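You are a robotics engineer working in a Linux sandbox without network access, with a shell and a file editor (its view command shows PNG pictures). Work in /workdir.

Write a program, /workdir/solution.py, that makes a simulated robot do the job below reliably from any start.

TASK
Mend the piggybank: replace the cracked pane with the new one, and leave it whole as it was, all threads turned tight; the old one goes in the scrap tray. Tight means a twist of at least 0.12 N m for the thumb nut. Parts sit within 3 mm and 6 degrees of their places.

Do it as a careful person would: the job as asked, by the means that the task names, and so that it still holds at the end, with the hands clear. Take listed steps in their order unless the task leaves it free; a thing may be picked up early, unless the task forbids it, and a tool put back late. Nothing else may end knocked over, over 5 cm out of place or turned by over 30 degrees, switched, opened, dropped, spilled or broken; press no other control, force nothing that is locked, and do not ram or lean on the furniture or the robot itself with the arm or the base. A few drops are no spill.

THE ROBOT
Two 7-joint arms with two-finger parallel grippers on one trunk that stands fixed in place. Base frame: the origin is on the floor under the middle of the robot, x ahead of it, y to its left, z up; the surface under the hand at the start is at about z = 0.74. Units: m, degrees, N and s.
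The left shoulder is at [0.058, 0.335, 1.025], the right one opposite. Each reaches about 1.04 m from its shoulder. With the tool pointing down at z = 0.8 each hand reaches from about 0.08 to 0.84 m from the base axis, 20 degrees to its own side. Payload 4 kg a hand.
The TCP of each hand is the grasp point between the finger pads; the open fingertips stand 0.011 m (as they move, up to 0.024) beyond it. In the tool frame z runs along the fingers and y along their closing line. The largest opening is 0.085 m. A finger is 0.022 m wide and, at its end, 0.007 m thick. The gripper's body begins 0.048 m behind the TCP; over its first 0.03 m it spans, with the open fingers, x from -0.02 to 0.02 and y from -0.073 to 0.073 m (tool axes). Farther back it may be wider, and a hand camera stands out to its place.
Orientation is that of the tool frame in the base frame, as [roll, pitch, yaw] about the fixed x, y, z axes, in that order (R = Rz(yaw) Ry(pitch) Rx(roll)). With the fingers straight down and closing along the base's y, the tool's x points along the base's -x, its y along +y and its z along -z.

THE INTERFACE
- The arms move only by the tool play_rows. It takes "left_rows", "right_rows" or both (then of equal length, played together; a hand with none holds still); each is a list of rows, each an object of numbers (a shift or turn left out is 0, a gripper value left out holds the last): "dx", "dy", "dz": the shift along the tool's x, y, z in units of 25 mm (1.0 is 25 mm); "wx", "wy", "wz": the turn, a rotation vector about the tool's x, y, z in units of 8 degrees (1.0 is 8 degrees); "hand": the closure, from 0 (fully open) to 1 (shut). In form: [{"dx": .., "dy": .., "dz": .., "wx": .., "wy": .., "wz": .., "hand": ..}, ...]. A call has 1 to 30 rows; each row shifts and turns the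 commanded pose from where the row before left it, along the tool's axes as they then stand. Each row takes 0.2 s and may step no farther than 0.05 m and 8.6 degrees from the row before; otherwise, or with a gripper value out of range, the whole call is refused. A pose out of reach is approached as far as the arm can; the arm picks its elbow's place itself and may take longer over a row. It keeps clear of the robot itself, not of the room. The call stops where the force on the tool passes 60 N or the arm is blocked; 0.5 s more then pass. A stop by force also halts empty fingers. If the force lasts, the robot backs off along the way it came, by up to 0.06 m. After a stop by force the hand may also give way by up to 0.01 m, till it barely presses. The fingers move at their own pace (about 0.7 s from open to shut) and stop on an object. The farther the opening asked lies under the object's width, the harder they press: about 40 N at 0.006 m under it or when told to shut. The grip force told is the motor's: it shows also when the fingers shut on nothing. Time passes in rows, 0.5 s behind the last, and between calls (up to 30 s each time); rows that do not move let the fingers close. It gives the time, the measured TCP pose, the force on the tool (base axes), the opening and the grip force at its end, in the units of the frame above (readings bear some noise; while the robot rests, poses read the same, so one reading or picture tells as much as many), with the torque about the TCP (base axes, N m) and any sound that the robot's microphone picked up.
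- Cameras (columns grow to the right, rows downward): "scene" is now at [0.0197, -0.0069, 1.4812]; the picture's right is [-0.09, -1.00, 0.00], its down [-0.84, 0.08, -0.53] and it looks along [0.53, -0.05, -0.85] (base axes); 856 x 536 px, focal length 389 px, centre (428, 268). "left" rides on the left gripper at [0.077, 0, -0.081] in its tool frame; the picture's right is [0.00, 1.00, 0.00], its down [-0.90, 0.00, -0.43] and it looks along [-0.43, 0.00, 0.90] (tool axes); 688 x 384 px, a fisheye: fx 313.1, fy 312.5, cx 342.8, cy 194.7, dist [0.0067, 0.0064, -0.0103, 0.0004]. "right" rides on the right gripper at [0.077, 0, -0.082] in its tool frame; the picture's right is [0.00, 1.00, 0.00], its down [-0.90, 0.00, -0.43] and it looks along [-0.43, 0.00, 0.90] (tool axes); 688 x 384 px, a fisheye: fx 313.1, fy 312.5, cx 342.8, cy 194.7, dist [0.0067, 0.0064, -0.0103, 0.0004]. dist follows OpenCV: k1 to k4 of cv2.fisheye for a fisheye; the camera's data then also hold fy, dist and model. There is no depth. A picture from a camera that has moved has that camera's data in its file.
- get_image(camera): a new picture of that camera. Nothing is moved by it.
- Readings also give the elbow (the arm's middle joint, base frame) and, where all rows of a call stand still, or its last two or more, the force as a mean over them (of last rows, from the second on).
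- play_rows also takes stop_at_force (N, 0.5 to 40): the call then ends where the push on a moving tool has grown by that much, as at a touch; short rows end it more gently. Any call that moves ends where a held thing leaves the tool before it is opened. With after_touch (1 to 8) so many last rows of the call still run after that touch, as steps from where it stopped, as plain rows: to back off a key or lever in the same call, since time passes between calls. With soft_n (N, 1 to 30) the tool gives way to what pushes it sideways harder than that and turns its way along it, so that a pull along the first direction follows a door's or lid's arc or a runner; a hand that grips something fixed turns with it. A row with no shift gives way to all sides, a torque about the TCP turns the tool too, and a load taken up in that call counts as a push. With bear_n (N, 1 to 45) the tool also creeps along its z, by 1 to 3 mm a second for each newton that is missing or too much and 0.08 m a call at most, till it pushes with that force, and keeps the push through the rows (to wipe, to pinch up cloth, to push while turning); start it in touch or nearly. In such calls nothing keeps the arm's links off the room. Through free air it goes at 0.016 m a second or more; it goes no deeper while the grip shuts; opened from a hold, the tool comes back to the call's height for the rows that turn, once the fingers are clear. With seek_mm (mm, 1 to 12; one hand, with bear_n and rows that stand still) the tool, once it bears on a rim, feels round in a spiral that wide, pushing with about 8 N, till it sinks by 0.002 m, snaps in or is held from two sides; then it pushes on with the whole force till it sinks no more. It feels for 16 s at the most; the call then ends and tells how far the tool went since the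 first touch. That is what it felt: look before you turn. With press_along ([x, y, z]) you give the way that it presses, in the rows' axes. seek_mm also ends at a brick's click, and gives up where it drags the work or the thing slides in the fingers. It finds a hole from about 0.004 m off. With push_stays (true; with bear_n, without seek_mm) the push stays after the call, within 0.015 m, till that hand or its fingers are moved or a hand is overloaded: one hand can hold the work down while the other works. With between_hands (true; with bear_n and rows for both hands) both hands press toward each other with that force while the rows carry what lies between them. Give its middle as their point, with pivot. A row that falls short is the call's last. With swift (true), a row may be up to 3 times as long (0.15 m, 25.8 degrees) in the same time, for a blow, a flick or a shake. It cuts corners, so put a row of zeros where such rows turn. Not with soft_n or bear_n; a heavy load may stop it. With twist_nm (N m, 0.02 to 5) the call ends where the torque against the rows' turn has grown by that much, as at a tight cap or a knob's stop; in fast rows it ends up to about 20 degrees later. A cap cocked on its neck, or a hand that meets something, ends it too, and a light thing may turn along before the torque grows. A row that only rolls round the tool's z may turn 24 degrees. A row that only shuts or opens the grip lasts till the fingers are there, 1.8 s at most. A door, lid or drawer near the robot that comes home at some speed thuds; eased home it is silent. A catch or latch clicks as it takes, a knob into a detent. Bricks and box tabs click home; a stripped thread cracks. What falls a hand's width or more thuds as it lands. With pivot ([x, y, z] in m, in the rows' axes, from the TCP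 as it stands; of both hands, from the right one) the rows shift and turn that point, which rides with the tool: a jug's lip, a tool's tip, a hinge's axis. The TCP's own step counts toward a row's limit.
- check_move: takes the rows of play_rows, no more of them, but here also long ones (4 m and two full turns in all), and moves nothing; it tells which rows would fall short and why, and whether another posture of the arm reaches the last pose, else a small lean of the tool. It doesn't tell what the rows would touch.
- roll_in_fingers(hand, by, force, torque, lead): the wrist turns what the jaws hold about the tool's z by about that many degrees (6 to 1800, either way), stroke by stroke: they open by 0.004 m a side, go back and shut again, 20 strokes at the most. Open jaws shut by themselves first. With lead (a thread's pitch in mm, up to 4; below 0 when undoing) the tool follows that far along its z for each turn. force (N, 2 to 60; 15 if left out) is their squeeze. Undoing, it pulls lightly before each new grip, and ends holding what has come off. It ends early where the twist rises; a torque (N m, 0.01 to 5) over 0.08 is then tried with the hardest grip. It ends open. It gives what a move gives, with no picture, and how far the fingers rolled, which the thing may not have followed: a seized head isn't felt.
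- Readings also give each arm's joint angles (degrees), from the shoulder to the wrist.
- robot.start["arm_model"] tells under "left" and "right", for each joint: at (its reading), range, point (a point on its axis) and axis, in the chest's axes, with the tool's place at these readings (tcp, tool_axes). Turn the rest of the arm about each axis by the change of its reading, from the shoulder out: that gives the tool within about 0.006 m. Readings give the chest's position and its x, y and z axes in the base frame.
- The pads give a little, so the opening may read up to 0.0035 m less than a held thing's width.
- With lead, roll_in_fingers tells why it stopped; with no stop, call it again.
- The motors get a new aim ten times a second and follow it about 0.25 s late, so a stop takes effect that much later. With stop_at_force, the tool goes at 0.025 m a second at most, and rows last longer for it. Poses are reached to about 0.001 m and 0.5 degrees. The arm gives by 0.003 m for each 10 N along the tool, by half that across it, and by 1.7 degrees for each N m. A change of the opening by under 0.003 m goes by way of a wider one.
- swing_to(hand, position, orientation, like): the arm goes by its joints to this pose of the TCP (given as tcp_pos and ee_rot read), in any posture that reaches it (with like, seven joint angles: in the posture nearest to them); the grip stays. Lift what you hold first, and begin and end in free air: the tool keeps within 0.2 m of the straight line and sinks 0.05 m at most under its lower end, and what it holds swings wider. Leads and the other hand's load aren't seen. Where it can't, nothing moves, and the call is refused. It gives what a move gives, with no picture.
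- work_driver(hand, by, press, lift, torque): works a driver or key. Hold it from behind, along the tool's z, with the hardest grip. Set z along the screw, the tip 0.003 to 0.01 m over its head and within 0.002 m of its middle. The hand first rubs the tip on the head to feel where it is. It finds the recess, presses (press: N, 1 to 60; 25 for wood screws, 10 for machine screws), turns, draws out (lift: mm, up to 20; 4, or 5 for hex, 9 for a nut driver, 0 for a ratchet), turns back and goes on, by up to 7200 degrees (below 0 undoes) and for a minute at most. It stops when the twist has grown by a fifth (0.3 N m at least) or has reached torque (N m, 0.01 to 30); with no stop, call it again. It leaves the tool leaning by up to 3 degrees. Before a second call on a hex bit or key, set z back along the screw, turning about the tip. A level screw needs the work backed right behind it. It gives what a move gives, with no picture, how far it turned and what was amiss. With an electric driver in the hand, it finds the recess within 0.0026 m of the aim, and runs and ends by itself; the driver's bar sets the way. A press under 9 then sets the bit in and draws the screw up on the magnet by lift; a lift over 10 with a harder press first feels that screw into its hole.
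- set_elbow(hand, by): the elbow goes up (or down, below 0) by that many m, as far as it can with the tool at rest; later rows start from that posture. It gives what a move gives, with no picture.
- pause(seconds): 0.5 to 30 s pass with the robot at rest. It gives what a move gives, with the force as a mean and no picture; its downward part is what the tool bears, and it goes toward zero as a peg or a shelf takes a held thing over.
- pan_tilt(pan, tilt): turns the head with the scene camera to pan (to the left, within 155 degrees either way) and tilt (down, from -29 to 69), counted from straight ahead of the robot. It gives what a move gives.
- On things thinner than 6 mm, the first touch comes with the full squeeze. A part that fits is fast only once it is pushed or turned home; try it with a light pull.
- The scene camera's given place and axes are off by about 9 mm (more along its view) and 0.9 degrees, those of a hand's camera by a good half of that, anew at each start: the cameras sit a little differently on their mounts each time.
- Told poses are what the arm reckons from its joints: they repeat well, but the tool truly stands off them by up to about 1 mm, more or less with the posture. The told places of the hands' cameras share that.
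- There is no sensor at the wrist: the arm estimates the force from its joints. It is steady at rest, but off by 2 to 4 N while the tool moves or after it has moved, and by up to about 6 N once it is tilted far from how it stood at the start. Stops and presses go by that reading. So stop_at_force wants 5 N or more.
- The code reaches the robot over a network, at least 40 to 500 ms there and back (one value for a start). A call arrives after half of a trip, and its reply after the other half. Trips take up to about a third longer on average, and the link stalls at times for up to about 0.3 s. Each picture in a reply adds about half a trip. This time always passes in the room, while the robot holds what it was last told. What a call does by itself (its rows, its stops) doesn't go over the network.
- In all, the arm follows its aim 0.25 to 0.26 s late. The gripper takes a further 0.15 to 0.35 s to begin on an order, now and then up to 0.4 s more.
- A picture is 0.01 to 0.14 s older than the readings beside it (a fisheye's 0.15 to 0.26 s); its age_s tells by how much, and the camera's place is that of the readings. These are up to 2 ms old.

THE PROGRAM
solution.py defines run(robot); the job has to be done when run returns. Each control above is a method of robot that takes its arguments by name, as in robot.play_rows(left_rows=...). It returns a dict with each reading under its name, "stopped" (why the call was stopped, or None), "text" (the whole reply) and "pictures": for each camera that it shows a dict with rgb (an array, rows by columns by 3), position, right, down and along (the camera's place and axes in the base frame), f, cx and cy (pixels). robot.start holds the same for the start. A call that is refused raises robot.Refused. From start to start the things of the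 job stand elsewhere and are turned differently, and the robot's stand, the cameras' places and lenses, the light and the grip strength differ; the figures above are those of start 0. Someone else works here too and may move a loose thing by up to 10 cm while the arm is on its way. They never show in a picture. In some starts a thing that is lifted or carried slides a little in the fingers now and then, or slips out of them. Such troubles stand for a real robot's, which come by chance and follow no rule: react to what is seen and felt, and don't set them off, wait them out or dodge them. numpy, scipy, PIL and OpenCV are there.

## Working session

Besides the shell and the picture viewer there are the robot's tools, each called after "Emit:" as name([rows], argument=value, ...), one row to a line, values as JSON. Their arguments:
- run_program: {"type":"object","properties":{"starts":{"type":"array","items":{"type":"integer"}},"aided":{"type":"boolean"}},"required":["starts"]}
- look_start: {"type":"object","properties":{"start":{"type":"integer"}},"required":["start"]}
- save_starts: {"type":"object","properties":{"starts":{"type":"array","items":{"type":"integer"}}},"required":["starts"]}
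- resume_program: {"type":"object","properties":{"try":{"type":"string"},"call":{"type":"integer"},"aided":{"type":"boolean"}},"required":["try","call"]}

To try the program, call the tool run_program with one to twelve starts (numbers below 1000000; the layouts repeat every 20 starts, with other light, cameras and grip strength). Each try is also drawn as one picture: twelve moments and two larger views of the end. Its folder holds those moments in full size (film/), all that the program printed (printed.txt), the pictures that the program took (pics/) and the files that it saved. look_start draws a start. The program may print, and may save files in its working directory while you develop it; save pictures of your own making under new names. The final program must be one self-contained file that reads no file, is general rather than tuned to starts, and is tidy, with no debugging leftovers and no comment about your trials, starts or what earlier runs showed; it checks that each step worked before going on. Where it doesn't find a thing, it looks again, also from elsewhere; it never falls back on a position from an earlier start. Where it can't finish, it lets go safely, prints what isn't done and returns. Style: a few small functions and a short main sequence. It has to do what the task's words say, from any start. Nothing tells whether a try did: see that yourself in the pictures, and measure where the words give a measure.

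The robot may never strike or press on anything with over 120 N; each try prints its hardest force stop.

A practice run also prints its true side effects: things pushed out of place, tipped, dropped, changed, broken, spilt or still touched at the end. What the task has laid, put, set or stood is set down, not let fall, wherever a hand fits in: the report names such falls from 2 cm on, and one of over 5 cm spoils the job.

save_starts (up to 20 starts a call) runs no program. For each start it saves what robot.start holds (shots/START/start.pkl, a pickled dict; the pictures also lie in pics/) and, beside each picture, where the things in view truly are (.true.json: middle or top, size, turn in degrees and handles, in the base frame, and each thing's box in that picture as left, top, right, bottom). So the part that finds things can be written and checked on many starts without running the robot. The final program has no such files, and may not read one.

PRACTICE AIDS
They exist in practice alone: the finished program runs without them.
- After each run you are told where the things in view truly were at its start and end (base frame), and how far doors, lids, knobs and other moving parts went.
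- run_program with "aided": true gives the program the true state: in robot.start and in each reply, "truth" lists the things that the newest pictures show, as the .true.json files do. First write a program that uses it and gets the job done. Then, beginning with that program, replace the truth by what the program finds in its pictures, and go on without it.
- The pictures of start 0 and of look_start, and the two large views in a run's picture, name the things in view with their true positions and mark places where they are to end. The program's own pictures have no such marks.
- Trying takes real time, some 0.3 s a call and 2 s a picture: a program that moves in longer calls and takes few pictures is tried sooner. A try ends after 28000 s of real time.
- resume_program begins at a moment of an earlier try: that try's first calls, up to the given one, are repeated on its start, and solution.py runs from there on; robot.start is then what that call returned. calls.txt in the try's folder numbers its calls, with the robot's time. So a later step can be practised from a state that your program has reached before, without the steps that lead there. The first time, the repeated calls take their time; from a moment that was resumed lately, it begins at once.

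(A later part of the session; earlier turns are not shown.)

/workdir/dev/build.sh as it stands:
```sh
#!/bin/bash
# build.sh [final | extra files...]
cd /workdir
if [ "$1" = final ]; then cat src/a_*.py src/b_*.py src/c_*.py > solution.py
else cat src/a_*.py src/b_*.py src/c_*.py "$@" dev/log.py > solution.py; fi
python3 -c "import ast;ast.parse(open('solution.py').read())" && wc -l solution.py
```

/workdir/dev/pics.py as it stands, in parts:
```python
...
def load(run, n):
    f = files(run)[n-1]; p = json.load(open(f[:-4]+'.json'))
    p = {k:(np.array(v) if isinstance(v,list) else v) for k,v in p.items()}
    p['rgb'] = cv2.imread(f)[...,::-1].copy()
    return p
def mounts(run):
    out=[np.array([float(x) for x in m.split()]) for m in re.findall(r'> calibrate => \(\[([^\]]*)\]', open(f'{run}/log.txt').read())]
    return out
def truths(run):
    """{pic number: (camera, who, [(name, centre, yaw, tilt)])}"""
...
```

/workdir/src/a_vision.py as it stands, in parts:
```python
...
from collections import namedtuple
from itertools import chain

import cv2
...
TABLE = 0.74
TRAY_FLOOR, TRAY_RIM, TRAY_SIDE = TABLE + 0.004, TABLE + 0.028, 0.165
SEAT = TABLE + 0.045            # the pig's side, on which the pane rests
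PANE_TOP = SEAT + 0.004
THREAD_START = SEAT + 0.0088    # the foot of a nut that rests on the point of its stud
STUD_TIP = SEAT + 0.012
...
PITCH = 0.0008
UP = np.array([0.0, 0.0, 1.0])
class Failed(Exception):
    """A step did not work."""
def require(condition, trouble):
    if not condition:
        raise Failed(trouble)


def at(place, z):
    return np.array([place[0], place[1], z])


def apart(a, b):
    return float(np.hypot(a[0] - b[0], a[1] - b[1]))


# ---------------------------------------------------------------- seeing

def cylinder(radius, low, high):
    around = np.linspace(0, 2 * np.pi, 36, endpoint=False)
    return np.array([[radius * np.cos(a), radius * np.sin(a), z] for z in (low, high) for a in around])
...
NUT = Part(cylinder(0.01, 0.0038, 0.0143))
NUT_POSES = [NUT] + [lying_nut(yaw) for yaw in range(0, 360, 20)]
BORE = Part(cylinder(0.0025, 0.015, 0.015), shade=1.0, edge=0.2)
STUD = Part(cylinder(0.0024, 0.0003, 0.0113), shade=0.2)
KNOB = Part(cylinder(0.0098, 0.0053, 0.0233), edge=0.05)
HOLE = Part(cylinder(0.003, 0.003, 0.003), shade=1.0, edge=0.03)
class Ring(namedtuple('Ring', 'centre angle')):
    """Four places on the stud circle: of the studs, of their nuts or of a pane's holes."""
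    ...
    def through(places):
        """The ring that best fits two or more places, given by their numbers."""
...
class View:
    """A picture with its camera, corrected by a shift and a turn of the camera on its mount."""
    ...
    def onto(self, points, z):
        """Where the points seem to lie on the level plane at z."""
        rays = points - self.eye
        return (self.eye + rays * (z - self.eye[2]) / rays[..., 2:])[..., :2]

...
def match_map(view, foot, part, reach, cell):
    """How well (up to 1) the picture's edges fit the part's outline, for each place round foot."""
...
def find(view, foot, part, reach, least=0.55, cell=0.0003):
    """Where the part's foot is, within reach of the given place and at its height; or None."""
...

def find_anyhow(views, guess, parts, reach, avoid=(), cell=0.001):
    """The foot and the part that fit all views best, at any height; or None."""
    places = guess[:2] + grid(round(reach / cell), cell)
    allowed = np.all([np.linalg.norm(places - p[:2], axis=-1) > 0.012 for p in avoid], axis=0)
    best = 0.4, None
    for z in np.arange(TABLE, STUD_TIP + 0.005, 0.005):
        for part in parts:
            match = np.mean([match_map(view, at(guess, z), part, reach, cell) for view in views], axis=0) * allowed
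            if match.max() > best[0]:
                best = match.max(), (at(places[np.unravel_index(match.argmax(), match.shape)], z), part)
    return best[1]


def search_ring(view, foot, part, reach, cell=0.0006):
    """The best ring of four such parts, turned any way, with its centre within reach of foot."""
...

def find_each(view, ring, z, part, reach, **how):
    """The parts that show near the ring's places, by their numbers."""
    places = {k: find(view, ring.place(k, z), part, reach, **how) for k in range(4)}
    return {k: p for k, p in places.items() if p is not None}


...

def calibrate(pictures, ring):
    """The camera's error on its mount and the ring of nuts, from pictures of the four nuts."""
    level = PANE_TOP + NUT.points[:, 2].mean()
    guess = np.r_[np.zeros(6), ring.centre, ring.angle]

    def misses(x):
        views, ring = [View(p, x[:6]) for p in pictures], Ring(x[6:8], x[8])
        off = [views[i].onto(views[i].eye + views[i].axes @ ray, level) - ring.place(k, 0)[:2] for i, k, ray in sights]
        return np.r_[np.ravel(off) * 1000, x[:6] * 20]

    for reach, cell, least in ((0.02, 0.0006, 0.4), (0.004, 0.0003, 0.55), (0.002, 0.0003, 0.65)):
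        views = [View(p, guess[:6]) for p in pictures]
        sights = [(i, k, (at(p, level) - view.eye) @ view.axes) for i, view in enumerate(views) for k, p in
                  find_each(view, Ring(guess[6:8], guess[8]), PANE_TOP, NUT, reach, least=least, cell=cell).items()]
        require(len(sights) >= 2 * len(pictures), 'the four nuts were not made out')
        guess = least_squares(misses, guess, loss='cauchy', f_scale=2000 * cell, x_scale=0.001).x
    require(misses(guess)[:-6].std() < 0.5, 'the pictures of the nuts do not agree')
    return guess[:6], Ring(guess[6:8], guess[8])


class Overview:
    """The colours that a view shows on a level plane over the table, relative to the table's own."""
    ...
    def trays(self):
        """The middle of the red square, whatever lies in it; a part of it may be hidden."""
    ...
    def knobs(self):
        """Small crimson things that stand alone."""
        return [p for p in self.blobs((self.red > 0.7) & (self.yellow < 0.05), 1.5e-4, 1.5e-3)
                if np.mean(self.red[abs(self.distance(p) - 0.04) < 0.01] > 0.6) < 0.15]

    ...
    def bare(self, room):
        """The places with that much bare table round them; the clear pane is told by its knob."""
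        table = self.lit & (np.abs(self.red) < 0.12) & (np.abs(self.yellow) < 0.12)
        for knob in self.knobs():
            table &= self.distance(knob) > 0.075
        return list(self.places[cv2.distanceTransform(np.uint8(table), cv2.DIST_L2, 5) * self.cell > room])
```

```bash
cd /workdir && python3 - <<'E'
s=open('src/a_vision.py').read()
s=s.replace("from itertools import chain\n","")
s=s.replace("range(0, 360, 20)]","range(0, 360, 15)]")
s=s.replace("def find_anyhow(views, guess, parts, reach, avoid=(), cell=0.001):","def find_anyhow(views, guess, parts, reach, avoid, cell=0.0006):")
s=s.replace("    best = 0.4, None\n","    best = 0.45, None\n")
a=s.index('def find_each('); b=s.index('def calibrate(')
s=s[:a]+'''def find_each(view, ring, z, part, reach, numbers=range(4), **how):
    """The parts that show near the ring's places, by their numbers."""
    places = {k: find(view, ring.place(k, z), part, reach, **how) for k in numbers}
    return {k: p for k, p in places.items() if p is not None}


def find_ring(view, ring, z, part, count, numbers=range(4)):
    """The ring as at least so many parts near its places show it, without strays; or None."""
    places = find_each(view, ring, z, part, 0.005, numbers, least=0.45)
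    while len(places) >= count:
        ring = Ring.through(places)
        miss = {k: apart(p, ring.place(k, 0)) for k, p in places.items()}
        if max(miss.values()) < 0.0012:
            return ring
        del places[max(miss, key=miss.get)]
    return None


def standing_nut(view, place):
    """Where a nut stands on the table near the place, with its bore downward; or None."""
    nut = find(view, at(place, TABLE), NUT, 0.008, least=0.65)
    return nut if nut is not None and find(view, nut, BORE, 0.005) is None else None


'''+s[b:]
s=s.replace('''

# ---------------------------------------------------------------- seeing
''','''

def nearest(places, to, trouble):
    require(places, trouble)
    return min(places, key=lambda place: apart(place, to))


# ---------------------------------------------------------------- seeing
''')
open('src/a_vision.py','w').write(s)
E
cat > src/b_arm.py <<'E'


# ---------------------------------------------------------------- moving

CARRY = 0.85                            # height of the TCP at which what it holds clears the pig
NUT_GRIP, KNOB_GRIP = 0.0275, 0.033     # height of the TCP over the foot of the gripped part
AROUND, WIDE = 0.036, 0.085             # openings: to go round a nut or a knob, and to clear the view
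POSTURE = [-62, 53, -110, 94, 50, 103, 137]


def tool(yaw, lean=0):
    """Fingers down at that yaw; a lean turns them about their closing line, the camera upward."""
    return Rotation.from_euler('yxz', [lean, 180, 180 + yaw], degrees=True)


def fingers(gap):
    return {'hand': 1 - gap / WIDE}


class Arm:
    """One hand and its camera. The hand is placed by its TCP, its yaw and its lean."""

    def __init__(self, robot, side):
        self.robot, self.side, self.outward = robot, side, 1 if side == 'left' else -1
        self.home = np.array([0.42, 0.42 * self.outward, 1.05])
        self.low_yaw, self.high_yaw = sorted((-15 * self.outward, 165 * self.outward))
        self.mount = np.zeros(6)    # the error of its camera
        self.studs = None           # the ring of studs, as this arm reckons places
        self.taken_at = None        # while it holds a part: the place and the yaw at which it took it
        self.aim, self.aim_turn = np.zeros(3), tool(0)
        self.read(robot.start, 1)

    def read(self, reply, trust):
        """Takes a reply's readings. The aim, from which rows go on, is drawn that far toward them."""
        self.place, self.gap = np.array(reply[f'{self.side}_tcp_pos']), reply[f'{self.side}_finger_gap']
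        self.turn = Rotation.from_euler('xyz', reply[f'{self.side}_ee_rot'], degrees=True)
        self.aim = self.aim + trust * (self.place - self.aim)
        self.aim_turn *= Rotation.from_rotvec(trust * (self.aim_turn.inv() * self.turn).as_rotvec())
        rough = self.outward * (125 - reply[f'{self.side}_joint angles'][6])
        spin, _, self.lean = (tool(rough).inv() * self.aim_turn).as_euler('ZXY', degrees=True)
        self.yaw = rough - spin
        if self.taken_at and self.gap < 0.008:
            self.taken_at = None
            self.read(reply, 1)
            raise Failed(f'a part has slipped out of the {self.side} hand')
        return reply

    def path(self, place, yaw, lean, step):
        """Rows that lead the aim there."""
        angle = np.hypot(yaw - self.yaw, lean - self.lean)
        count = int(max(np.linalg.norm(place - self.aim) / step, angle / 7.5)) + 1
        rows = []
        for *place, yaw, lean in np.linspace([*self.aim, self.yaw, self.lean], [*place, yaw, lean], count + 1)[1:]:
            shift = self.aim_turn.inv().apply(place - self.aim) / 0.025
            turn = (self.aim_turn.inv() * tool(yaw, lean)).as_rotvec(degrees=True) / 8
            rows.append(dict(zip(('dx', 'dy', 'dz', 'wx', 'wy', 'wz'), map(float, (*shift, *turn)))))
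            self.aim, self.aim_turn = np.array(place), tool(yaw, lean)
        return rows

    def play(self, rows, trust=0.0, **how):
        """Plays the rows; tells why they were stopped, if they were."""
        for first in range(0, len(rows), 30):
            reply = self.robot.play_rows(**{f'{self.side}_rows': rows[first:first + 30]}, **how)
            self.read(reply, 1 if reply['stopped'] else trust * (first + 30 >= len(rows)))
            if reply['stopped']:
                return reply['stopped']
        return None

    def move(self, place, yaw=None, lean=0, step=0.03, gap=None):
        """Goes there through free air."""
        yaw = self.yaw if yaw is None else yaw
        for _ in range(3):
            rows = self.path(place, yaw, lean, step) + [{}]
            rows[0].update({} if gap is None else fingers(gap))
            stopped = self.play(rows, trust=0.4)
            if not stopped and np.linalg.norm(self.place - place) < 0.003:
                return
            require(not stopped or 'left the tool' in stopped, f'the {self.side} arm was {stopped}')
        raise Failed(f'the {self.side} hand does not reach {np.round(place, 3)}')

    def lift(self, z=CARRY, step=0.02):
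        if self.aim[2] < z - 0.002:
            self.move(at(self.aim, z), lean=self.lean, step=step)

    def hover(self, place, z=CARRY, yaw=None, gap=None):
        """Goes to that height over the place, by a way that passes over all things."""
        if apart(place, self.aim) > 0.02:
            self.lift()
            if z < CARRY:
                self.move(at(place, CARRY), yaw, gap=gap)
        self.move(at(place, z), yaw, gap=gap)

    def feel(self, place, step=0.002):
        """Goes slowly toward the place until something is in the way; tells whether it was."""
        return bool(self.play(self.path(place, self.yaw, self.lean, step), trust=0.4, stop_at_force=6))

    def grasp(self, place):
        """Goes down to the place, or nearly, and grips the part there; tells whether the way was free."""
        if self.feel(place, step=0.005):
            self.lift(self.aim[2] + 0.003)
        if self.place[2] > place[2] + 0.009:
            self.lift()
            return False
        self.play([fingers(0)])
        self.take()
        return True

    def pick(self, place, yaw):
        """Grips the part from above, at another yaw if the fingers find no room."""
        for turn in (0, 90, 45, 135):
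            self.hover(place, yaw=self.low_yaw + (yaw + turn - self.low_yaw) % 180, gap=AROUND)
            if self.grasp(place):
                return
        raise Failed('the fingers find no room round a part')

    def take(self):
        require(0.012 < self.gap < 0.026, 'the fingers have not got hold of the part')
        self.taken_at = self.aim, self.yaw

    def lower(self, place, yaw=None):
        """Lowers what the hand holds till it rests on something; tells how far over the place that is."""
        self.hover(place, min(place[2] + 0.035, CARRY), yaw)
        self.feel(place - 0.008 * UP)
        return self.place[2] - place[2]

    def release(self):
        self.taken_at = None
        self.play([fingers(AROUND)])

    def roll(self, **how):
        return self.read(self.robot.roll_in_fingers(hand=self.side, force=40, **how), 1)

    def look(self):
        return View(self.robot.get_image(camera=self.side)['pictures'][self.side], self.mount)

    def let_go(self):
        """Puts back what the hand holds, opens it and takes it up."""
        self.read(self.robot.pause(seconds=0.5), 1)
        if self.taken_at:
            self.lower(*self.taken_at)
        if self.gap < 0.03:
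            self.release()
        self.lift()

    def rest(self):
        """Goes up and aside, out of the way of the other hand and of the head's view."""
        if self.aim[2] < 0.9:
            self.lift()
            self.move(at(self.aim + 0.03 * (self.home - self.aim), 0.905))
        if np.linalg.norm(self.aim - self.home) > 0.01:
            self.move(self.home, 0, step=0.04)

    def limber(self):
        """Rests in the posture in which the wrist has room to turn."""
        self.rest()
        pose = {'position': self.aim.tolist(), 'orientation': [180, 0, 180]}
        self.read(self.robot.swing_to(hand=self.side, like=POSTURE, **pose), 1)
E
cat > src/c_job.py <<'E'


# ---------------------------------------------------------------- searching

LOOKOUTS = (0.64, 0.1), (0.45, 0.1), (0.3, 0.1), (0.4, 0.35), (0.6, 0.35), \
           (0.64, -0.1), (0.45, -0.1), (0.3, -0.1), (0.4, -0.35), (0.6, -0.35)
HALF_TURNS = 11     # so far a tight nut can be undone and still be on its thread


class Bench:
    """The robot at its table, and what it knows of the parts."""

    def __init__(self, robot):
        self.robot = robot
        self.arms = self.left, self.right = Arm(robot, 'left'), Arm(robot, 'right')
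        self.fitted = dict.fromkeys(range(4), HALF_TURNS)   # stud: half turns by which its nut is surely on
        self.parked = []                                    # where nuts stand upright on the table
        self.knobs = []                                     # where the panes' knobs are known to be

    def known(self):
        return self.knobs + self.parked + [self.left.studs.place(k, PANE_TOP) for k in self.fitted]

    def hand_for(self, place):
        """The arm on that side, with the other one out of its way."""
        arm, other = self.arms if place[1] > 0 else self.arms[::-1]
        other.rest()
        return arm

    def look_down(self, place):
        arm = self.hand_for(place)
        arm.hover(place, 0.94, 0, WIDE)
        return arm.look()

    def views(self, first):
        """Views for as long as they are asked for: down on the given places, from the head, down on the rest."""
        yield from map(self.look_down, first)
        for pan, tilt in ((0, 58), (-20, 50), (20, 50)):
            for arm in self.arms:
                arm.rest()
            self.robot.pan_tilt(pan=pan, tilt=tilt)
            yield View(self.robot.get_image(camera='scene')['pictures']['scene'])
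        yield from map(self.look_down, LOOKOUTS)

    def sightings(self, finder, z, near, first=(), known=()):
        """The places within reach where the finder sees something new, in each view the nearest first."""
        for view in self.views(first):
            for place in sorted(finder(Overview(view, z)), key=lambda p: apart(p, near)):
                new = all(apart(place, view.onto(thing + 0.01 * UP, z)) > 0.012 for thing in known)
                if new and place[0] > 0.2 and apart(np.abs(place), (0.058, 0.335)) < 0.74:
                    yield place
        raise Failed(f'the search for {finder.__name__} has found none')


def locate(arm, guess, parts, reach, avoid):
    """The foot and the pose of a part that may lie anyhow near the guess, seen from two sides; or None."""
    views = []
    for side in (1, -1):
        arm.hover(guess[:2] + [-0.02, 0.04 * side], 0.87, 0, WIDE)
        views.append(arm.look())
    return find_anyhow(views, guess, parts, reach, avoid)


def bare_place(arm, near, room, z):
    """The nearest place with that much bare table round it, as seen from that height."""
    arm.hover(near + [0.03, 0], z, 0)
    return nearest(Overview(arm.look(), TABLE).bare(room), near, 'there is no room on the table')


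def survey(bench):
    """Finds the pig. Each hand looks at the four nuts from several sides, which sets its camera right."""
    for arm in bench.arms:
        arm.limber()
    pig, ring = next(bench.sightings(Overview.pigs, SEAT, (0.6, 0))), None
    for arm in bench.arms:
        bench.hand_for(arm.home)
        nearer = np.array([-0.02, 0.02 * arm.outward])
        arm.move(at(pig + 2 * nearer, 0.94), 0, step=0.04, gap=WIDE)
        pictures = [arm.look().picture]
        ring = ring or search_ring(View(pictures[0]), at(pig, PANE_TOP), NUT, 0.045)
        for yaw, shift in ((-20, (0.02, 0)), (35, (0, -0.02)), (90, (-0.02, 0)), (145, (0, 0.02))):
            arm.move(at(ring.centre + nearer + shift, 0.87), yaw * arm.outward)
            pictures.append(arm.look().picture)
        arm.mount, ring = calibrate(pictures, ring)
        arm.studs = ring
    bench.knobs = [at(ring.centre, SEAT)]


# ---------------------------------------------------------------- the nuts

def strokes(arm, count):
    """Half turns of the nut between the fingers, following its thread; below 0 they undo it."""
    way = np.sign(count)
    roll, back = [{'wz': way * 22.5 / 14}], [{'wz': -way * 22.5 / 14}]
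    follow = [{**roll[0], 'dz': way * PITCH / 2 / 0.025}]
    for _ in range(abs(count)):
        stopped = arm.play([fingers(0)] + roll * 7 + follow + roll * 6 + [fingers(0.028)] + back * 14)
        require(not stopped, f'turning a nut was {stopped}')
        arm.aim = arm.aim - way * PITCH / 2 * UP


def undo(arm, half_turns):
    """Turns the nut between the fingers off its stud and holds it."""
    strokes(arm, -half_turns)
    for _ in range(5):
        stopped = arm.roll(by=-1800, lead=-PITCH * 1000)['stopped']
        if stopped:
            break
    require('come off' in str(stopped), 'a nut has not come off')
    arm.take()


def tighten(arm):
    """Turns the nut that rests on its stud all the way down, and tight."""
    strokes(arm, HALF_TURNS)
    rolled = 0
    for torque in (0.25, 0.25, 0.2, 0.16):
        reply = arm.roll(by=720, lead=PITCH * 1000, torque=torque)
        rolled += reply['fingers rolled']
        if reply['stopped']:
            break
        arm.move(arm.aim, arm.high_yaw)
    require('torque asked for' in str(reply['stopped']), 'a nut has not come tight')
    require(rolled > 45, 'a nut has seized before it was down')


def seat(arm, shift, grip, rest, slack):
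    """Shifts the held part over its studs and lowers it to its rest, feeling round if it stays on their tips."""
    over, clear = arm.place[:2] + shift[:2], STUD_TIP + grip + 0.005
    for nudge in ((0, 0), (1, 0), (-1, 0), (0, 1), (0, -1)):
        place = over + 0.0015 * arm.turn.apply([*nudge, 0])[:2]
        arm.move(at(place, clear), step=0.01)
        if arm.feel(at(place, rest + grip - 0.006)) and arm.place[2] < rest + grip + slack:
            return
        arm.lift(clear)
    raise Failed('a part does not go down over the studs')


def take_off_nut(bench, k):
    """Undoes the nut of that stud, if it has one, and stands it on the table."""
    if k not in bench.fitted:
        return
    arm = bench.hand_for(bench.left.studs.place(k, SEAT))
    stud = arm.studs.place(k, SEAT)
    arm.hover(stud, yaw=arm.low_yaw, gap=AROUND)
    view = arm.look()
    nut = find(view, at(stud, PANE_TOP), NUT, 0.008)
    if nut is None:
        require(find(view, stud, STUD, 0.008) is not None, 'neither the nut nor its stud is seen')
    else:
        arm.hover(nut)
        require(not arm.feel(nut + NUT_GRIP * UP, step=0.005), 'something is in the way of the fingers')
        half_turns, bench.fitted[k] = bench.fitted[k], 0
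        undo(arm, half_turns)
        place = bare_place(arm, arm.studs.centre - [0.16, 0], 0.04, CARRY)
        require(arm.lower(at(place, TABLE + NUT_GRIP)) < 0.009, 'something lies where the nut was to stand')
        arm.release()
        note_parked(bench, arm, place)
    del bench.fitted[k]


def note_parked(bench, arm, place):
    """Looks whether a nut stands there the right way up, and notes it if so."""
    arm.hover(place, yaw=0, gap=AROUND)
    nut = standing_nut(arm.look(), place)
    if nut is not None:
        bench.parked.append(nut)
    return nut is not None


def fit_nut(bench, k):
    """Takes a nut from the table and turns it tight on that stud."""
    take_off_nut(bench, k)
    gather_nuts(bench)
    arm = bench.hand_for(bench.left.studs.place(k, SEAT))
    place = bench.parked.pop()
    arm.hover(place, yaw=0, gap=AROUND)
    nut = standing_nut(arm.look(), place)
    require(nut is not None, 'a nut is no longer where it was stood')
    arm.pick(nut + NUT_GRIP * UP, 0)
    grip = arm.place[2] - TABLE
    arm.hover(arm.studs.place(k, SEAT), yaw=arm.high_yaw)
    view = arm.look()
    nut = find(view, arm.place - grip * UP, NUT, 0.006, least=0.5)
    stud = find(view, arm.studs.place(k, SEAT), STUD, 0.006, least=0.45)
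    require(nut is not None and stud is not None, 'the nut in the fingers and its stud are not both seen')
    seat(arm, stud - nut, grip, THREAD_START, 0.0016)
    arm.taken_at, bench.fitted[k] = None, 0
    tighten(arm)
    bench.fitted[k] = HALF_TURNS
    arm.lift()


def tip_over(arm, foot, yaw):
    """Turns a nut on the table by a quarter turn about the fingers' closing line."""
    def over(z, lean):
        return at(foot, TABLE + z) - tool(yaw, lean).apply(0.0205 * UP)

    arm.hover(foot, yaw=yaw, gap=AROUND)
    arm.move(over(0.05, -30), lean=-30)
    require(arm.grasp(over(0.01, -30)), 'something is in the way of the fingers')
    arm.move(over(0.04, -30), lean=-30)
    arm.move(over(0.04, 60), lean=60)
    arm.feel(over(0.002, 60))
    arm.release()
    arm.move(over(0.06, 60), lean=60)
    arm.move(at(foot, CARRY))


def retrieve_nut(bench):
    """Finds a nut that has gone astray, brings it to a free place and tips it till it is the right way up."""
    middle, known = bench.left.studs.centre, bench.known()
    for guess in bench.sightings(Overview.nuts, TABLE + 0.02, middle - [0.16, 0], [middle - [0.18, 0], middle], known):
        arm = bench.hand_for(guess)
        found = locate(arm, guess, NUT_POSES, 0.04, known)
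        if found:
            break
    place, across = bare_place(arm, middle - [0.22, 0], 0.06, 0.92), 90 * arm.outward
    for _ in range(7):
        foot, pose = found
        askew = 0 if pose is NUT else pose.yaw % 180 - 90
        if apart(foot, place) > 0.02 or abs(askew) > 20:
            obstacle = nearest([p for p in known if apart(p, foot) < 0.045] + [middle], foot, '')[:2] - foot[:2]
            arm.pick(foot + NUT_GRIP * UP, np.degrees(np.arctan2(*obstacle[::-1])) if pose is NUT else pose.yaw)
            arm.lower(at(place, TABLE + NUT_GRIP), across)
            arm.release()
        elif pose is NUT and note_parked(bench, arm, foot):
            return
        else:
            tip_over(arm, foot, across + askew)
        found = locate(arm, place, NUT_POSES, 0.03, known)
        require(found, 'the nut has rolled away')
    raise Failed('a nut does not come to stand the right way up')


def gather_nuts(bench):
    while len(bench.fitted) + len(bench.parked) < 4:
        retrieve_nut(bench)


# ---------------------------------------------------------------- the panes

def tray_below(arm, guess):
    arm.hover(guess, 0.94, 0, WIDE)
    view = arm.look()
    return nearest(Overview(view, TRAY_RIM - 0.005).trays(), guess, 'the tray is not seen from above'), view


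def cracked_knob(bench, arm, tray):
    """The foot of the cracked pane's knob: on the pig, or else on the way from there to the tray."""
    arm.hover(arm.studs.centre, yaw=0, gap=AROUND)
    knob = find(arm.look(), at(arm.studs.centre, SEAT), KNOB, 0.004, least=0.5)
    if knob is not None:
        return knob
    for guess in np.linspace(arm.studs.centre, tray, 4):
        found = locate(arm, guess, [KNOB], 0.07, bench.parked)
        if found:
            return found[0]
    raise Failed('the cracked pane is not found')


def scrap_pane(bench):
    """Lifts the cracked pane off its studs and lays it in the tray."""
    guess = next(bench.sightings(Overview.trays, TRAY_RIM - 0.01, bench.right.home))
    arm = bench.hand_for(guess)
    tray, _ = tray_below(arm, guess)
    arm.pick(cracked_knob(bench, arm, tray) + KNOB_GRIP * UP, 0)
    arm.lift(arm.aim[2] + 0.016, step=0.003)
    require(arm.lower(at(tray, TRAY_FLOOR + KNOB_GRIP)) < 0.012, 'the cracked pane does not go down into the tray')
    arm.release()
    tray, view = tray_below(arm, tray)
    knob = find(view, at(tray, TRAY_FLOOR), KNOB, 0.02, least=0.4)
    require(knob is not None, 'the cracked pane is not seen in the tray')
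    bench.knobs.append(knob)


def flat_pane(arm, knob):
    """Closes in on the new pane's knob: its place, and the ring of holes if the pane lies flat on the table."""
    for z in (0.93, CARRY, 0.83):
        arm.hover(knob, z, 0, WIDE)
        view = arm.look()
        knob = nearest(Overview(view, TABLE + 0.014).knobs(), knob, 'the new pane is not seen from above')
    foot = find(view, at(knob, TABLE), KNOB, 0.01)
    return knob, None if foot is None else find_ring(view, search_ring(view, foot, HOLE, 0.003), TABLE, HOLE, 3)


def lay_flat(bench, arm, guess):
    """Takes the new pane from wherever it has come to lie and lays it on the bare table."""
    found = locate(arm, guess, [KNOB], 0.05, bench.parked)
    require(found, 'the knob of the new pane is not made out')
    place = bare_place(arm, arm.studs.centre + [-0.08, 0.26 * arm.outward], 0.08, 0.96)
    arm.pick(found[0] + KNOB_GRIP * UP, 0)
    arm.lift(arm.aim[2] + 0.016, step=0.003)
    arm.lift(CARRY + 0.03)
    arm.hover(place, CARRY + 0.03)
    arm.feel(at(place, TABLE + KNOB_GRIP - 0.008))
    arm.release()
    return place


def fit_pane(bench):
    """Lays the new pane on the pig, with its holes over the studs."""
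    guess = next(bench.sightings(Overview.knobs, TABLE + 0.014, bench.left.studs.centre))
    arm = bench.hand_for(guess)
    guess, holes = flat_pane(arm, guess)
    if not holes:
        guess, holes = flat_pane(arm, lay_flat(bench, arm, guess))
    require(holes, 'the holes of the new pane are not made out')
    arm.pick(at(holes.centre, TABLE + KNOB_GRIP), np.degrees(holes.angle - arm.studs.angle) % 90)
    grip = arm.place[2] - TABLE
    arm.hover(arm.studs.centre, yaw=0)
    view, in_sight = arm.look(), sorted(range(4), key=lambda k: arm.studs.place(k, 0)[0])[:2]
    holes = find_ring(view, Ring(arm.place[:2], arm.studs.angle), arm.place[2] - grip, HOLE, 2, in_sight)
    studs = find_ring(view, arm.studs, SEAT, STUD, 2, in_sight)
    require(holes and studs, 'the holes of the held pane and the studs are not both seen')
    arm.yaw += np.degrees(studs.angle - holes.angle)
    seat(arm, studs.centre - holes.centre, grip, SEAT, 0.005)
    arm.release()
    arm.lift()
    require(find(arm.look(), at(studs.centre, SEAT), KNOB, 0.003) is not None, 'the new pane is not on its seat')


# ---------------------------------------------------------------- the job

def attempt(bench, step, *arguments, tries=8):
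    """Does the step; after trouble it lets go, brings back stray nuts and begins the step anew."""
    for n in range(tries):
        try:
            for arm in bench.arms if n else ():
                arm.let_go()
            gather_nuts(bench)
            step(bench, *arguments)
            return True
        except (Failed, bench.robot.Refused) as trouble:
            print(f'{step.__name__}: {trouble}')
    return False


def withdraw(bench):
    for arm in bench.arms:
        for action in (arm.let_go, arm.rest):
            try:
                action()
            except (Failed, bench.robot.Refused) as trouble:
                print(f'withdraw: {trouble}')


def run(robot):
    bench = Bench(robot)
    steps = [('finding the pig', survey),
             *((f'undoing nut {k + 1}', take_off_nut, k) for k in (2, 3, 0, 1)),
             ('scrapping the cracked pane', scrap_pane),
             ('fitting the new pane', fit_pane),
             *((f'tightening nut {k + 1}', fit_nut, k) for k in (0, 2, 3, 1))]
    while steps and attempt(bench, *steps[0][1:]):
        del steps[0]
    withdraw(bench)
    print('Not done: ' + ', '.join(step[0] for step in steps) if steps else 'The piggy bank is mended.')
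E
cat > dev/t17.py <<'E'
import sys, re, json, time
sys.path.insert(0,'src'); sys.path.insert(0,'dev')
from a_vision import *
import pics as P
np.set_printoptions(precision=1, suppress=True, linewidth=200)
for run in ('009_start0','009_start4','009_start7','009_start19'):
    r='runs/'+run; M=P.mounts(r); T=P.truths(r)
    get=lambda n,name:[c for nm,c,_,_ in T[n][2] if nm==name][0]
    tray=get(1,'scrap tray')
    v=View(P.load(r,29),M[1]); t=Overview(v,TRAY_RIM-0.005).trays()
    print(run,'tray with pane',[(p-tray[:2])*1000 for p in t],'knob %.2f'%match_map(v,at(tray,TRAY_FLOOR),KNOB,0.02,0.0003).max())
    new=get(31,'new pane')
    for n in (31,32,33):
        v=View(P.load(r,n),M[0]); ks=Overview(v,TABLE+0.014).knobs(); print('   knobs',[(p-get(n,'new pane')[:2])*1000 for p in ks],end='')
    foot=find(v,at(ks[0],TABLE),KNOB,0.01); h=find_ring(v,search_ring(v,foot,HOLE,0.003),TABLE,HOLE,3); print('  holes',(h.centre-get(33,'new pane')[:2])*1000)
    c=get(1,'cracked pane')
    v=View(P.load(r,25),M[1]); print('   old knob %.2f'%match_map(v,at(c,SEAT),KNOB,0.004,0.0003).max(), end='')
    v=View(P.load(r,40),M[0]); print('   new knob %.2f'%match_map(v,at(c,SEAT),KNOB,0.004,0.0003).max())
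E
python3 dev/t17.py; grep -h -A12 "fit_pane.look PIC 037" runs/009_start*/log.txt | grep -E "STUD" | cut -c1-120
```

```text
009_start0 tray with pane [array([0., 1.])] knob 0.71
   knobs [array([ 1.4, -0.2])]   knobs [array([ 3. , -0.8])]   knobs [array([ 3. , -0.8])]  holes [ 1.5 -0.9]
   old knob 0.69   new knob 0.92
009_start4 tray with pane [array([ 1., -1.])] knob 0.68
   knobs [array([1.4, 1.1])]   knobs [array([1.7, 0.7])]   knobs [array([1.6, 0.8])]  holes [0.2 0.8]
   old knob 0.70   new knob 0.91
009_start7 tray with pane [array([-0.,  0.])] knob 0.69
   knobs [array([2., 1.])]   knobs [array([2.6, 0.8])]   knobs [array([2.5, 0.5])]  holes [1.5 0.6]
   old knob 0.69   new knob 0.92
009_start19 tray with pane [array([1., 1.])] knob 0.70
   knobs [array([ 2.5, -1.2])]   knobs [array([ 3.4, -0.8])]   knobs [array([ 3.4, -0.8])]  holes [ 1.9 -0.8]
   old knob 0.70   new knob 0.92
    > find [0.5892 0.0368 0.7850] STUD 0.0060 => [0.5888 0.0372 0.7850] score 0.51
    > find [0.5128 0.0365 0.7850] STUD 0.0060 => [0.5125 0.0356 0.7850] score 0.66
    > find [0.5131 -0.0398 0.7850] STUD 0.0060 => [0.5135 -0.0413 0.7850] score 0.73
    > find [0.5894 -0.0395 0.7850] STUD 0.0060 => None score 0.33
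    > find [0.5887 -0.0123 0.7850] STUD 0.0060 => None score 0.31
    > find [0.5123 -0.0126 0.7850] STUD 0.0060 => [0.5110 -0.0131 0.7850] score 0.68
    > find [0.5126 -0.0889 0.7850] STUD 0.0060 => [0.5112 -0.0900 0.7850] score 0.72
    > find [0.5889 -0.0887 0.7850] STUD 0.0060 => [0.5876 -0.0896 0.7850] score 0.68
    > find [0.6378 0.1395 0.7850] STUD 0.0060 => None score 0.36
    > find [0.5614 0.1394 0.7850] STUD 0.0060 => [0.5601 0.1406 0.7850] score 0.72
    > find [0.5614 0.0631 0.7850] STUD 0.0060 => [0.5601 0.0641 0.7850] score 0.77
    > find [0.6378 0.0631 0.7850] STUD 0.0060 => None score 0.33
    > find [0.6385 -0.0104 0.7850] STUD 0.0060 => None score 0.31
    > find [0.5622 -0.0107 0.7850] STUD 0.0060 => [0.5619 -0.0130 0.7850] score 0.66
    > find [0.5625 -0.0870 0.7850] STUD 0.0060 => [0.5631 -0.0898 0.7850] score 0.72
    > find [0.6388 -0.0867 0.7850] STUD 0.0060 => None score 0.39
```

```bash
cd /workdir && python3 - <<'E'
s=open('src/c_job.py').read()
s=s.replace('''def seat(arm, shift, grip, rest, slack):
    """Shifts the held part over its studs and lowers it to its rest, feeling round if it stays on their tips."""
    over, clear = arm.place[:2] + shift[:2], STUD_TIP + grip + 0.005
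''','''def seat(arm, shift, turn, grip, rest, slack):
    """Brings the held part over its studs and lowers it to its rest, feeling round if it stays on their tips."""
    over, yaw, clear = arm.place[:2] + shift[:2], arm.yaw + turn, STUD_TIP + grip + 0.005
''')
s=s.replace("        arm.move(at(place, clear), step=0.01)\n","        arm.move(at(place, clear), yaw, step=0.01)\n")
s=s.replace("seat(arm, stud - nut, grip, THREAD_START, 0.0016)","seat(arm, stud - nut, 0, grip, THREAD_START, 0.0016)")
s=s.replace('''    arm.yaw += np.degrees(studs.angle - holes.angle)
    seat(arm, studs.centre - holes.centre, grip, SEAT, 0.005)''','''    seat(arm, studs.centre - holes.centre, np.degrees(studs.angle - holes.angle), grip, SEAT, 0.005)''')
open('src/c_job.py','w').write(s)
E
grep -n "seat(" src/c_job.py; dev/build.sh; python3 -m pyflakes solution.py 2>/dev/null | head; mkdir -p dev/src_v2 && cp src/*.py dev/src_v2/
```

```text
126:def seat(arm, shift, turn, grip, rest, slack):
186:    seat(arm, stud - nut, 0, grip, THREAD_START, 0.0016)
315:    seat(arm, studs.centre - holes.centre, np.degrees(studs.angle - holes.angle), grip, SEAT, 0.005)
887 solution.py
```

Emit:
run_program(starts=[7,19,1,13], aided=true)

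```text
start 7: the program ran to its end; ended at 1195 s after 329 calls; force stops 0; side effects: none; picture: runs/011_start7/film.png
truly, at the start (base frame, m): new pane middle [0.621, 0.326, 0.752], turned -133.0 degrees; thumb nut middle [0.638, -0.088, 0.796], turned -90.0 degrees; thumb nut middle [0.638, -0.012, 0.796], turned -90.0 degrees; thumb nut middle [0.562, -0.012, 0.796], turned -90.0 degrees; thumb nut middle [0.562, -0.088, 0.796], turned -90.0 degrees; cracked pane middle [0.6, -0.05, 0.797], turned -90.0 degrees; pig scrap top [0.465, -0.368, 0.744], turned -114.0 degrees; piggy bank middle [0.602, -0.035, 0.773], turned -90.0 degrees; scrap tray middle [0.465, -0.368, 0.754], turned -114.0 degrees
truly, at the end (base frame, m): new pane middle [0.6, -0.051, 0.797], turned -179.0 degrees; thumb nut middle [0.639, -0.088, 0.796], turned -40.0 degrees; thumb nut middle [0.563, -0.089, 0.796], turned 57.0 degrees; thumb nut middle [0.638, -0.012, 0.796], turned -127.0 degrees; thumb nut middle [0.561, -0.013, 0.796], turned -127.0 degrees; cracked pane middle [0.464, -0.368, 0.756], turned -90.0 degrees; pig scrap top [0.465, -0.368, 0.744], turned -114.0 degrees; scrap tray middle [0.465, -0.368, 0.754], turned -114.0 degrees
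fit_nut: a part does not go down over the studs
The piggy bank is mended.

start 19: the program ran to its end; ended at 1268 s after 388 calls; force stops 0; side effects: none; picture: runs/011_start19/film.png
truly, at the start (base frame, m): new pane middle [0.565, 0.176, 0.752], turned -69.0 degrees; thumb nut middle [0.588, -0.088, 0.796], turned -90.0 degrees; thumb nut middle [0.588, -0.012, 0.796], turned -90.0 degrees; thumb nut middle [0.512, -0.012, 0.796], turned -90.0 degrees; thumb nut middle [0.512, -0.088, 0.796], turned -90.0 degrees; cracked pane middle [0.55, -0.05, 0.797], turned -90.0 degrees; pig scrap top [0.481, -0.354, 0.744], turned -116.0 degrees; scrap tray middle [0.481, -0.354, 0.754], turned -116.0 degrees; piggy bank middle [0.552, -0.035, 0.773], turned -90.0 degrees
truly, at the end (base frame, m): new pane middle [0.549, -0.051, 0.797], turned -89.0 degrees; thumb nut middle [0.589, -0.088, 0.796], turned 7.0 degrees; thumb nut middle [0.512, -0.089, 0.796], turned -128.0 degrees; thumb nut middle [0.588, -0.012, 0.796], turned -128.0 degrees; thumb nut middle [0.511, -0.013, 0.796], turned -130.0 degrees; cracked pane middle [0.483, -0.354, 0.756], turned -90.0 degrees; pig scrap top [0.481, -0.354, 0.744], turned -116.0 degrees; scrap tray middle [0.481, -0.354, 0.754], turned -116.0 degrees; half moon block middle [0.625, 0.69, 0.769], turned -81.0 degrees
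fit_pane: a part has slipped out of the left hand
fit_nut: a part has slipped out of the right hand
fit_nut: a part has slipped out of the right hand
fit_nut: a part does not go down over the studs
The piggy bank is mended.

start 1: the program ran to its end; ended at 1516 s after 454 calls; force stops 0; side effects: none; picture: runs/011_start1/film.png
truly, at the start (base frame, m): new pane middle [0.418, 0.315, 0.752], turned 76.0 degrees; thumb nut middle [0.638, -0.088, 0.796], turned -90.0 degrees; thumb nut middle [0.638, -0.012, 0.796], turned -90.0 degrees; thumb nut middle [0.562, -0.012, 0.796], turned -90.0 degrees; thumb nut middle [0.562, -0.088, 0.796], turned -90.0 degrees; cracked pane middle [0.6, -0.05, 0.797], turned -90.0 degrees; pig scrap top [0.447, -0.286, 0.744], turned -129.0 degrees; scrap tray middle [0.447, -0.286, 0.754], turned -129.0 degrees; piggy bank middle [0.602, -0.035, 0.773], turned -90.0 degrees
truly, at the end (base frame, m): new pane middle [0.601, -0.05, 0.797], turned 0.0 degrees; thumb nut middle [0.638, -0.088, 0.796], turned 52.0 degrees; thumb nut middle [0.562, -0.088, 0.796], turned 34.0 degrees; thumb nut middle [0.638, -0.011, 0.796], turned 171.0 degrees; thumb nut middle [0.562, -0.011, 0.796], turned -72.0 degrees; cracked pane middle [0.447, -0.286, 0.756], turned -90.0 degrees; pig scrap top [0.447, -0.286, 0.744], turned -129.0 degrees; scrap tray middle [0.447, -0.286, 0.754], turned -129.0 degrees
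scrap_pane: a part has slipped out of the right hand
fit_nut: the fingers have not got hold of the part
fit_nut: a part does not go down over the studs
fit_nut: a part does not go down over the studs
fit_nut: a part has slipped out of the right hand
The piggy bank is mended.

start 13: the program ran to its end; ended at 1384 s after 382 calls; force stops 0; side effects: none; picture: runs/011_start13/film.png
truly, at the start (base frame, m): new pane middle [0.309, 0.272, 0.752], turned 38.0 degrees; thumb nut middle [0.588, -0.038, 0.796], turned -90.0 degrees; thumb nut middle [0.588, 0.038, 0.796], turned -90.0 degrees; thumb nut middle [0.512, 0.038, 0.796], turned -90.0 degrees; thumb nut middle [0.512, -0.038, 0.796], turned -90.0 degrees; cracked pane middle [0.55, 0.0, 0.797], turned -90.0 degrees; pig scrap top [0.453, -0.251, 0.744], turned -86.0 degrees; scrap tray middle [0.453, -0.251, 0.754], turned -86.0 degrees; piggy bank middle [0.552, 0.015, 0.773], turned -90.0 degrees
truly, at the end (base frame, m): new pane middle [0.55, 0.001, 0.797], turned -1.0 degrees; thumb nut middle [0.587, -0.037, 0.796], turned 139.0 degrees; thumb nut middle [0.511, -0.036, 0.796], turned 5.0 degrees; thumb nut middle [0.588, 0.039, 0.796], turned -116.0 degrees; thumb nut middle [0.512, 0.04, 0.796], turned 19.0 degrees; cracked pane middle [0.452, -0.251, 0.756], turned -89.0 degrees; pig scrap top [0.453, -0.251, 0.744], turned -86.0 degrees; scrap tray middle [0.453, -0.251, 0.754], turned -86.0 degrees
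take_off_nut: a part has slipped out of the left hand
fit_nut: a part has slipped out of the right hand
The piggy bank is mended.
```

```bash
cd /workdir && for s in 7 19 1 13; do echo == $s; grep -n -B1 "FAILED" runs/011_start$s/log.txt | grep -v "^--" | sed -E 's/ F \[.*gap/ gap/' | cut -c1-190; done
```

```text
== 7
622-#238 attempt.fit_nut.seat.lift.move   t=870.7 r [0.6401, -0.0895, 0.8289] [179.8, 0.0, -165.0] gap 0.0184 39.2 j7 148.8 
623:!! FAILED attempt.fit_nut.seat a part does not go down over the studs
== 19
455-#160 attempt.fit_pane.hover.lift.move   t=545.8 l [0.5668, 0.1753, 0.8508] [180.0, 0.0, -159.6] gap 0.0 30.6 j7 98.0 
456:!! FAILED attempt.fit_pane.hover.lift.move.read a part has slipped out of the left hand
655-#238 attempt.fit_nut.hover.lift.move   t=836.6 r [0.3412, -0.0615, 0.85] [-180.0, 0.1, -179.8] gap 0.0 32.3 j7 102.0 STOP stopped in row 6 (right hand): the held thing left the tool; the
656:!! FAILED attempt.fit_nut.hover.lift.move.read a part has slipped out of the right hand
707-#254 attempt.gather_nuts.retrieve_nut.lower.hover.move   t=865.1 r [0.2939, -0.014, 0.8507] [180.0, -0.2, 90.1] gap 0.0 30.1 j7 20.6 
708:!! FAILED attempt.gather_nuts.retrieve_nut.lower.hover.move.read a part has slipped out of the right hand
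842-#306 attempt.fit_nut.seat.lift.move   t=961.1 r [0.5886, -0.0908, 0.8291] [-180.0, -0.1, -164.9] gap 0.0184 39.8 j7 142.9 
843:!! FAILED attempt.fit_nut.seat a part does not go down over the studs
== 1
385-#142 attempt.scrap_pane.lower.hover.move   t=579.0 r [0.5989, -0.0529, 0.8497] [-179.8, 0.2, -179.9] gap 0.0 34.6 j7 129.3 STOP stopped in row 2 (right hand): the held thing left the too
386:!! FAILED attempt.scrap_pane.lower.hover.move.read a part has slipped out of the right hand
546-#191 attempt.fit_nut.pick.grasp   t=666.5 r [0.4513, 0.0163, 0.7678] [180.0, 0.0, 179.9] gap 0.0 31.8 j7 101.9 
547:!! FAILED attempt.fit_nut.pick.grasp.take.require the fingers have not got hold of the part
682-#244 attempt.fit_nut.seat.lift.move   t=772.3 r [0.6394, -0.0124, 0.8306] [-180.0, 0.0, -165.1] gap 0.0185 42.8 j7 146.7 
683:!! FAILED attempt.fit_nut.seat a part does not go down over the studs
814-#293 attempt.fit_nut.seat.feel  {'stop_at_force': 6} t=865.1 r [0.6423, -0.0147, 0.8309] [179.8, 0.0, -165.0] gap 0.0185 42.9 j7 147.9 STOP stopped in row 4 (right hand): the force on th
815:!! FAILED attempt.fit_nut.seat a part does not go down over the studs
1063-#400 attempt.fit_nut.hover.move   t=1326.7 r [0.5625, -0.0107, 0.8495] [-179.9, -0.1, -165.1] gap 0.0 34.6 j7 137.8 
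1064:!! FAILED attempt.fit_nut.hover.move.read a part has slipped out of the right hand
== 13
267-       | heard: thud
268:!! FAILED attempt.take_off_nut.bare_place.hover.move.read a part has slipped out of the left hand
679-#250 attempt.fit_nut.hover.lift.move   t=934.4 r [0.3524, -0.0282, 0.8508] [180.0, 0.0, -179.8] gap 0.0056 1.6 j7 97.3 
680:!! FAILED attempt.fit_nut.hover.lift.move.read a part has slipped out of the right hand
```

```bash
cd /workdir && cat > dev/seats.py <<'E'
import sys,re
for run in sys.argv[1:]:
    print('==',run); grip=None; out=''; finds=[]
    for l in open(f'runs/{run}/log.txt'):
        q=re.match(r'#(\d+) (\S*) .*? ([lr]) (\[[^\]]*\]) (\[[^\]]*\]) F',l)
        if l.startswith('    > find ') : finds.append(l)
        if q:
            who=q.group(2); p=eval(q.group(4))
            if who.endswith('pick.grasp'): grip=p[2]-0.74
            if who.endswith('seat.feel'):
                if not out:
                    out=f'#{q.group(1)} {who.split(".")[1]} {q.group(3)} grip {grip*1000:.1f} '
                    if 'fit_nut' in who:
                        for f in finds[-2:]:
                            a=[list(map(float,x.split())) for x in re.findall(r'\[([^\]]*)\]',f)]
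                            out+='(%.1f %.1f s%s) '%((a[1][0]-a[0][0])*1000,(a[1][1]-a[0][1])*1000,f.split()[-1])
                    out+='feet'
                out+=' %.1f'%((p[2]-grip-(0.7938 if 'fit_nut' in who else 0.785))*1000)
            elif out and '.seat' not in who and 'strokes' not in who and not who.endswith('tighten.move'):
                if 'roll' not in who: print(out); out=''
        if 'fingers rolled' in l and out: out+=' rolled '+l.split()[-1]
        if 'FAILED' in l and out: out+=' FAILED'
E
python3 dev/seats.py 011_start7 011_start19 011_start1 011_start13
```

```text
== 011_start7
#164 fit_pane l grip 33.6 feet 0.0
#179 fit_nut r grip 28.0 (0.2 -0.6 s0.83) (1.0 -1.2 s0.87) feet -0.1 rolled 211.0
#202 fit_nut r grip 28.4 (0.4 0.1 s0.85) (1.0 0.0 s0.87) feet -0.1 rolled 212.0
#225 fit_nut r grip 27.1 (-0.4 -0.4 s0.78) (1.6 0.4 s0.86) feet 3.4 1.9 5.0 5.1 5.0 FAILED
#288 fit_nut r grip 26.8 (0.5 -0.6 s0.83) (1.1 -1.3 s0.86) feet -0.1 rolled 212.0
#311 fit_nut r grip 27.0 (0.3 -0.5 s0.84) (0.1 -1.3 s0.88) feet 0.0 rolled 211.0
== 011_start19
#181 fit_pane l grip 33.2 feet 0.0
#196 fit_nut r grip 27.2 (-1.0 1.5 s0.83) (-0.6 0.8 s0.86) feet -0.2 rolled 211.0
#219 fit_nut r grip 27.3 (0.8 1.9 s0.82) (0.0 0.3 s0.88) feet -0.1 rolled 211.0
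#293 fit_nut r grip 27.1 (-0.3 2.0 s0.79) (-0.8 -0.6 s0.88) feet 1.7 1.7 5.0 3.9 5.1 FAILED
#347 fit_nut r grip 28.3 (-0.3 1.2 s0.82) (-1.0 -0.8 s0.87) feet 0.0 rolled 211.0
#370 fit_nut r grip 28.7 (1.4 1.7 s0.83) (-0.2 -1.1 s0.88) feet -0.1 rolled 210.0
== 011_start1
#181 fit_pane l grip 33.3 feet 2.3
#231 fit_nut r grip 28.0 (-1.3 0.7 s0.76) (-0.9 0.7 s0.82) feet 2.8 2.1 5.5 2.2 2.1 FAILED
#285 fit_nut r grip 28.5 (-3.1 0.4 s0.60) (0.7 -0.6 s0.81) feet 8.5 8.5 8.6 8.5 8.6 FAILED
#334 fit_nut r grip 28.6 (0.3 0.5 s0.84) (0.9 -0.1 s0.84) feet -0.1 rolled 236.0
#357 fit_nut r grip 28.3 (0.1 1.1 s0.83) (1.1 0.1 s0.82) feet -0.1 rolled 222.0
#380 fit_nut r grip 28.2 (0.4 0.8 s0.82) (1.4 1.8 s0.83) feet 0.0 rolled 211.0
#436 fit_nut r grip 27.2 (-0.6 0.3 s0.83) (0.1 -0.5 s0.82) feet 0.0 rolled 186.0
== 011_start13
#193 fit_pane l grip 33.3 feet 0.1
#206 fit_nut l grip 26.6 (-2.4 0.6 s0.82) (0.3 2.4 s0.87) feet -0.2 rolled 201.0
#231 fit_nut r grip 27.1 (-0.4 0.2 s0.83) (1.9 -0.2 s0.81) feet 0.0 rolled 211.0
#338 fit_nut r grip 28.2 (0.4 0.1 s0.83) (0.1 0.8 s0.80) feet 0.0 rolled 211.0
#363 fit_nut l grip 26.8 (-0.8 0.4 s0.82) (-0.7 1.0 s0.85) feet -0.1 rolled 199.0
```

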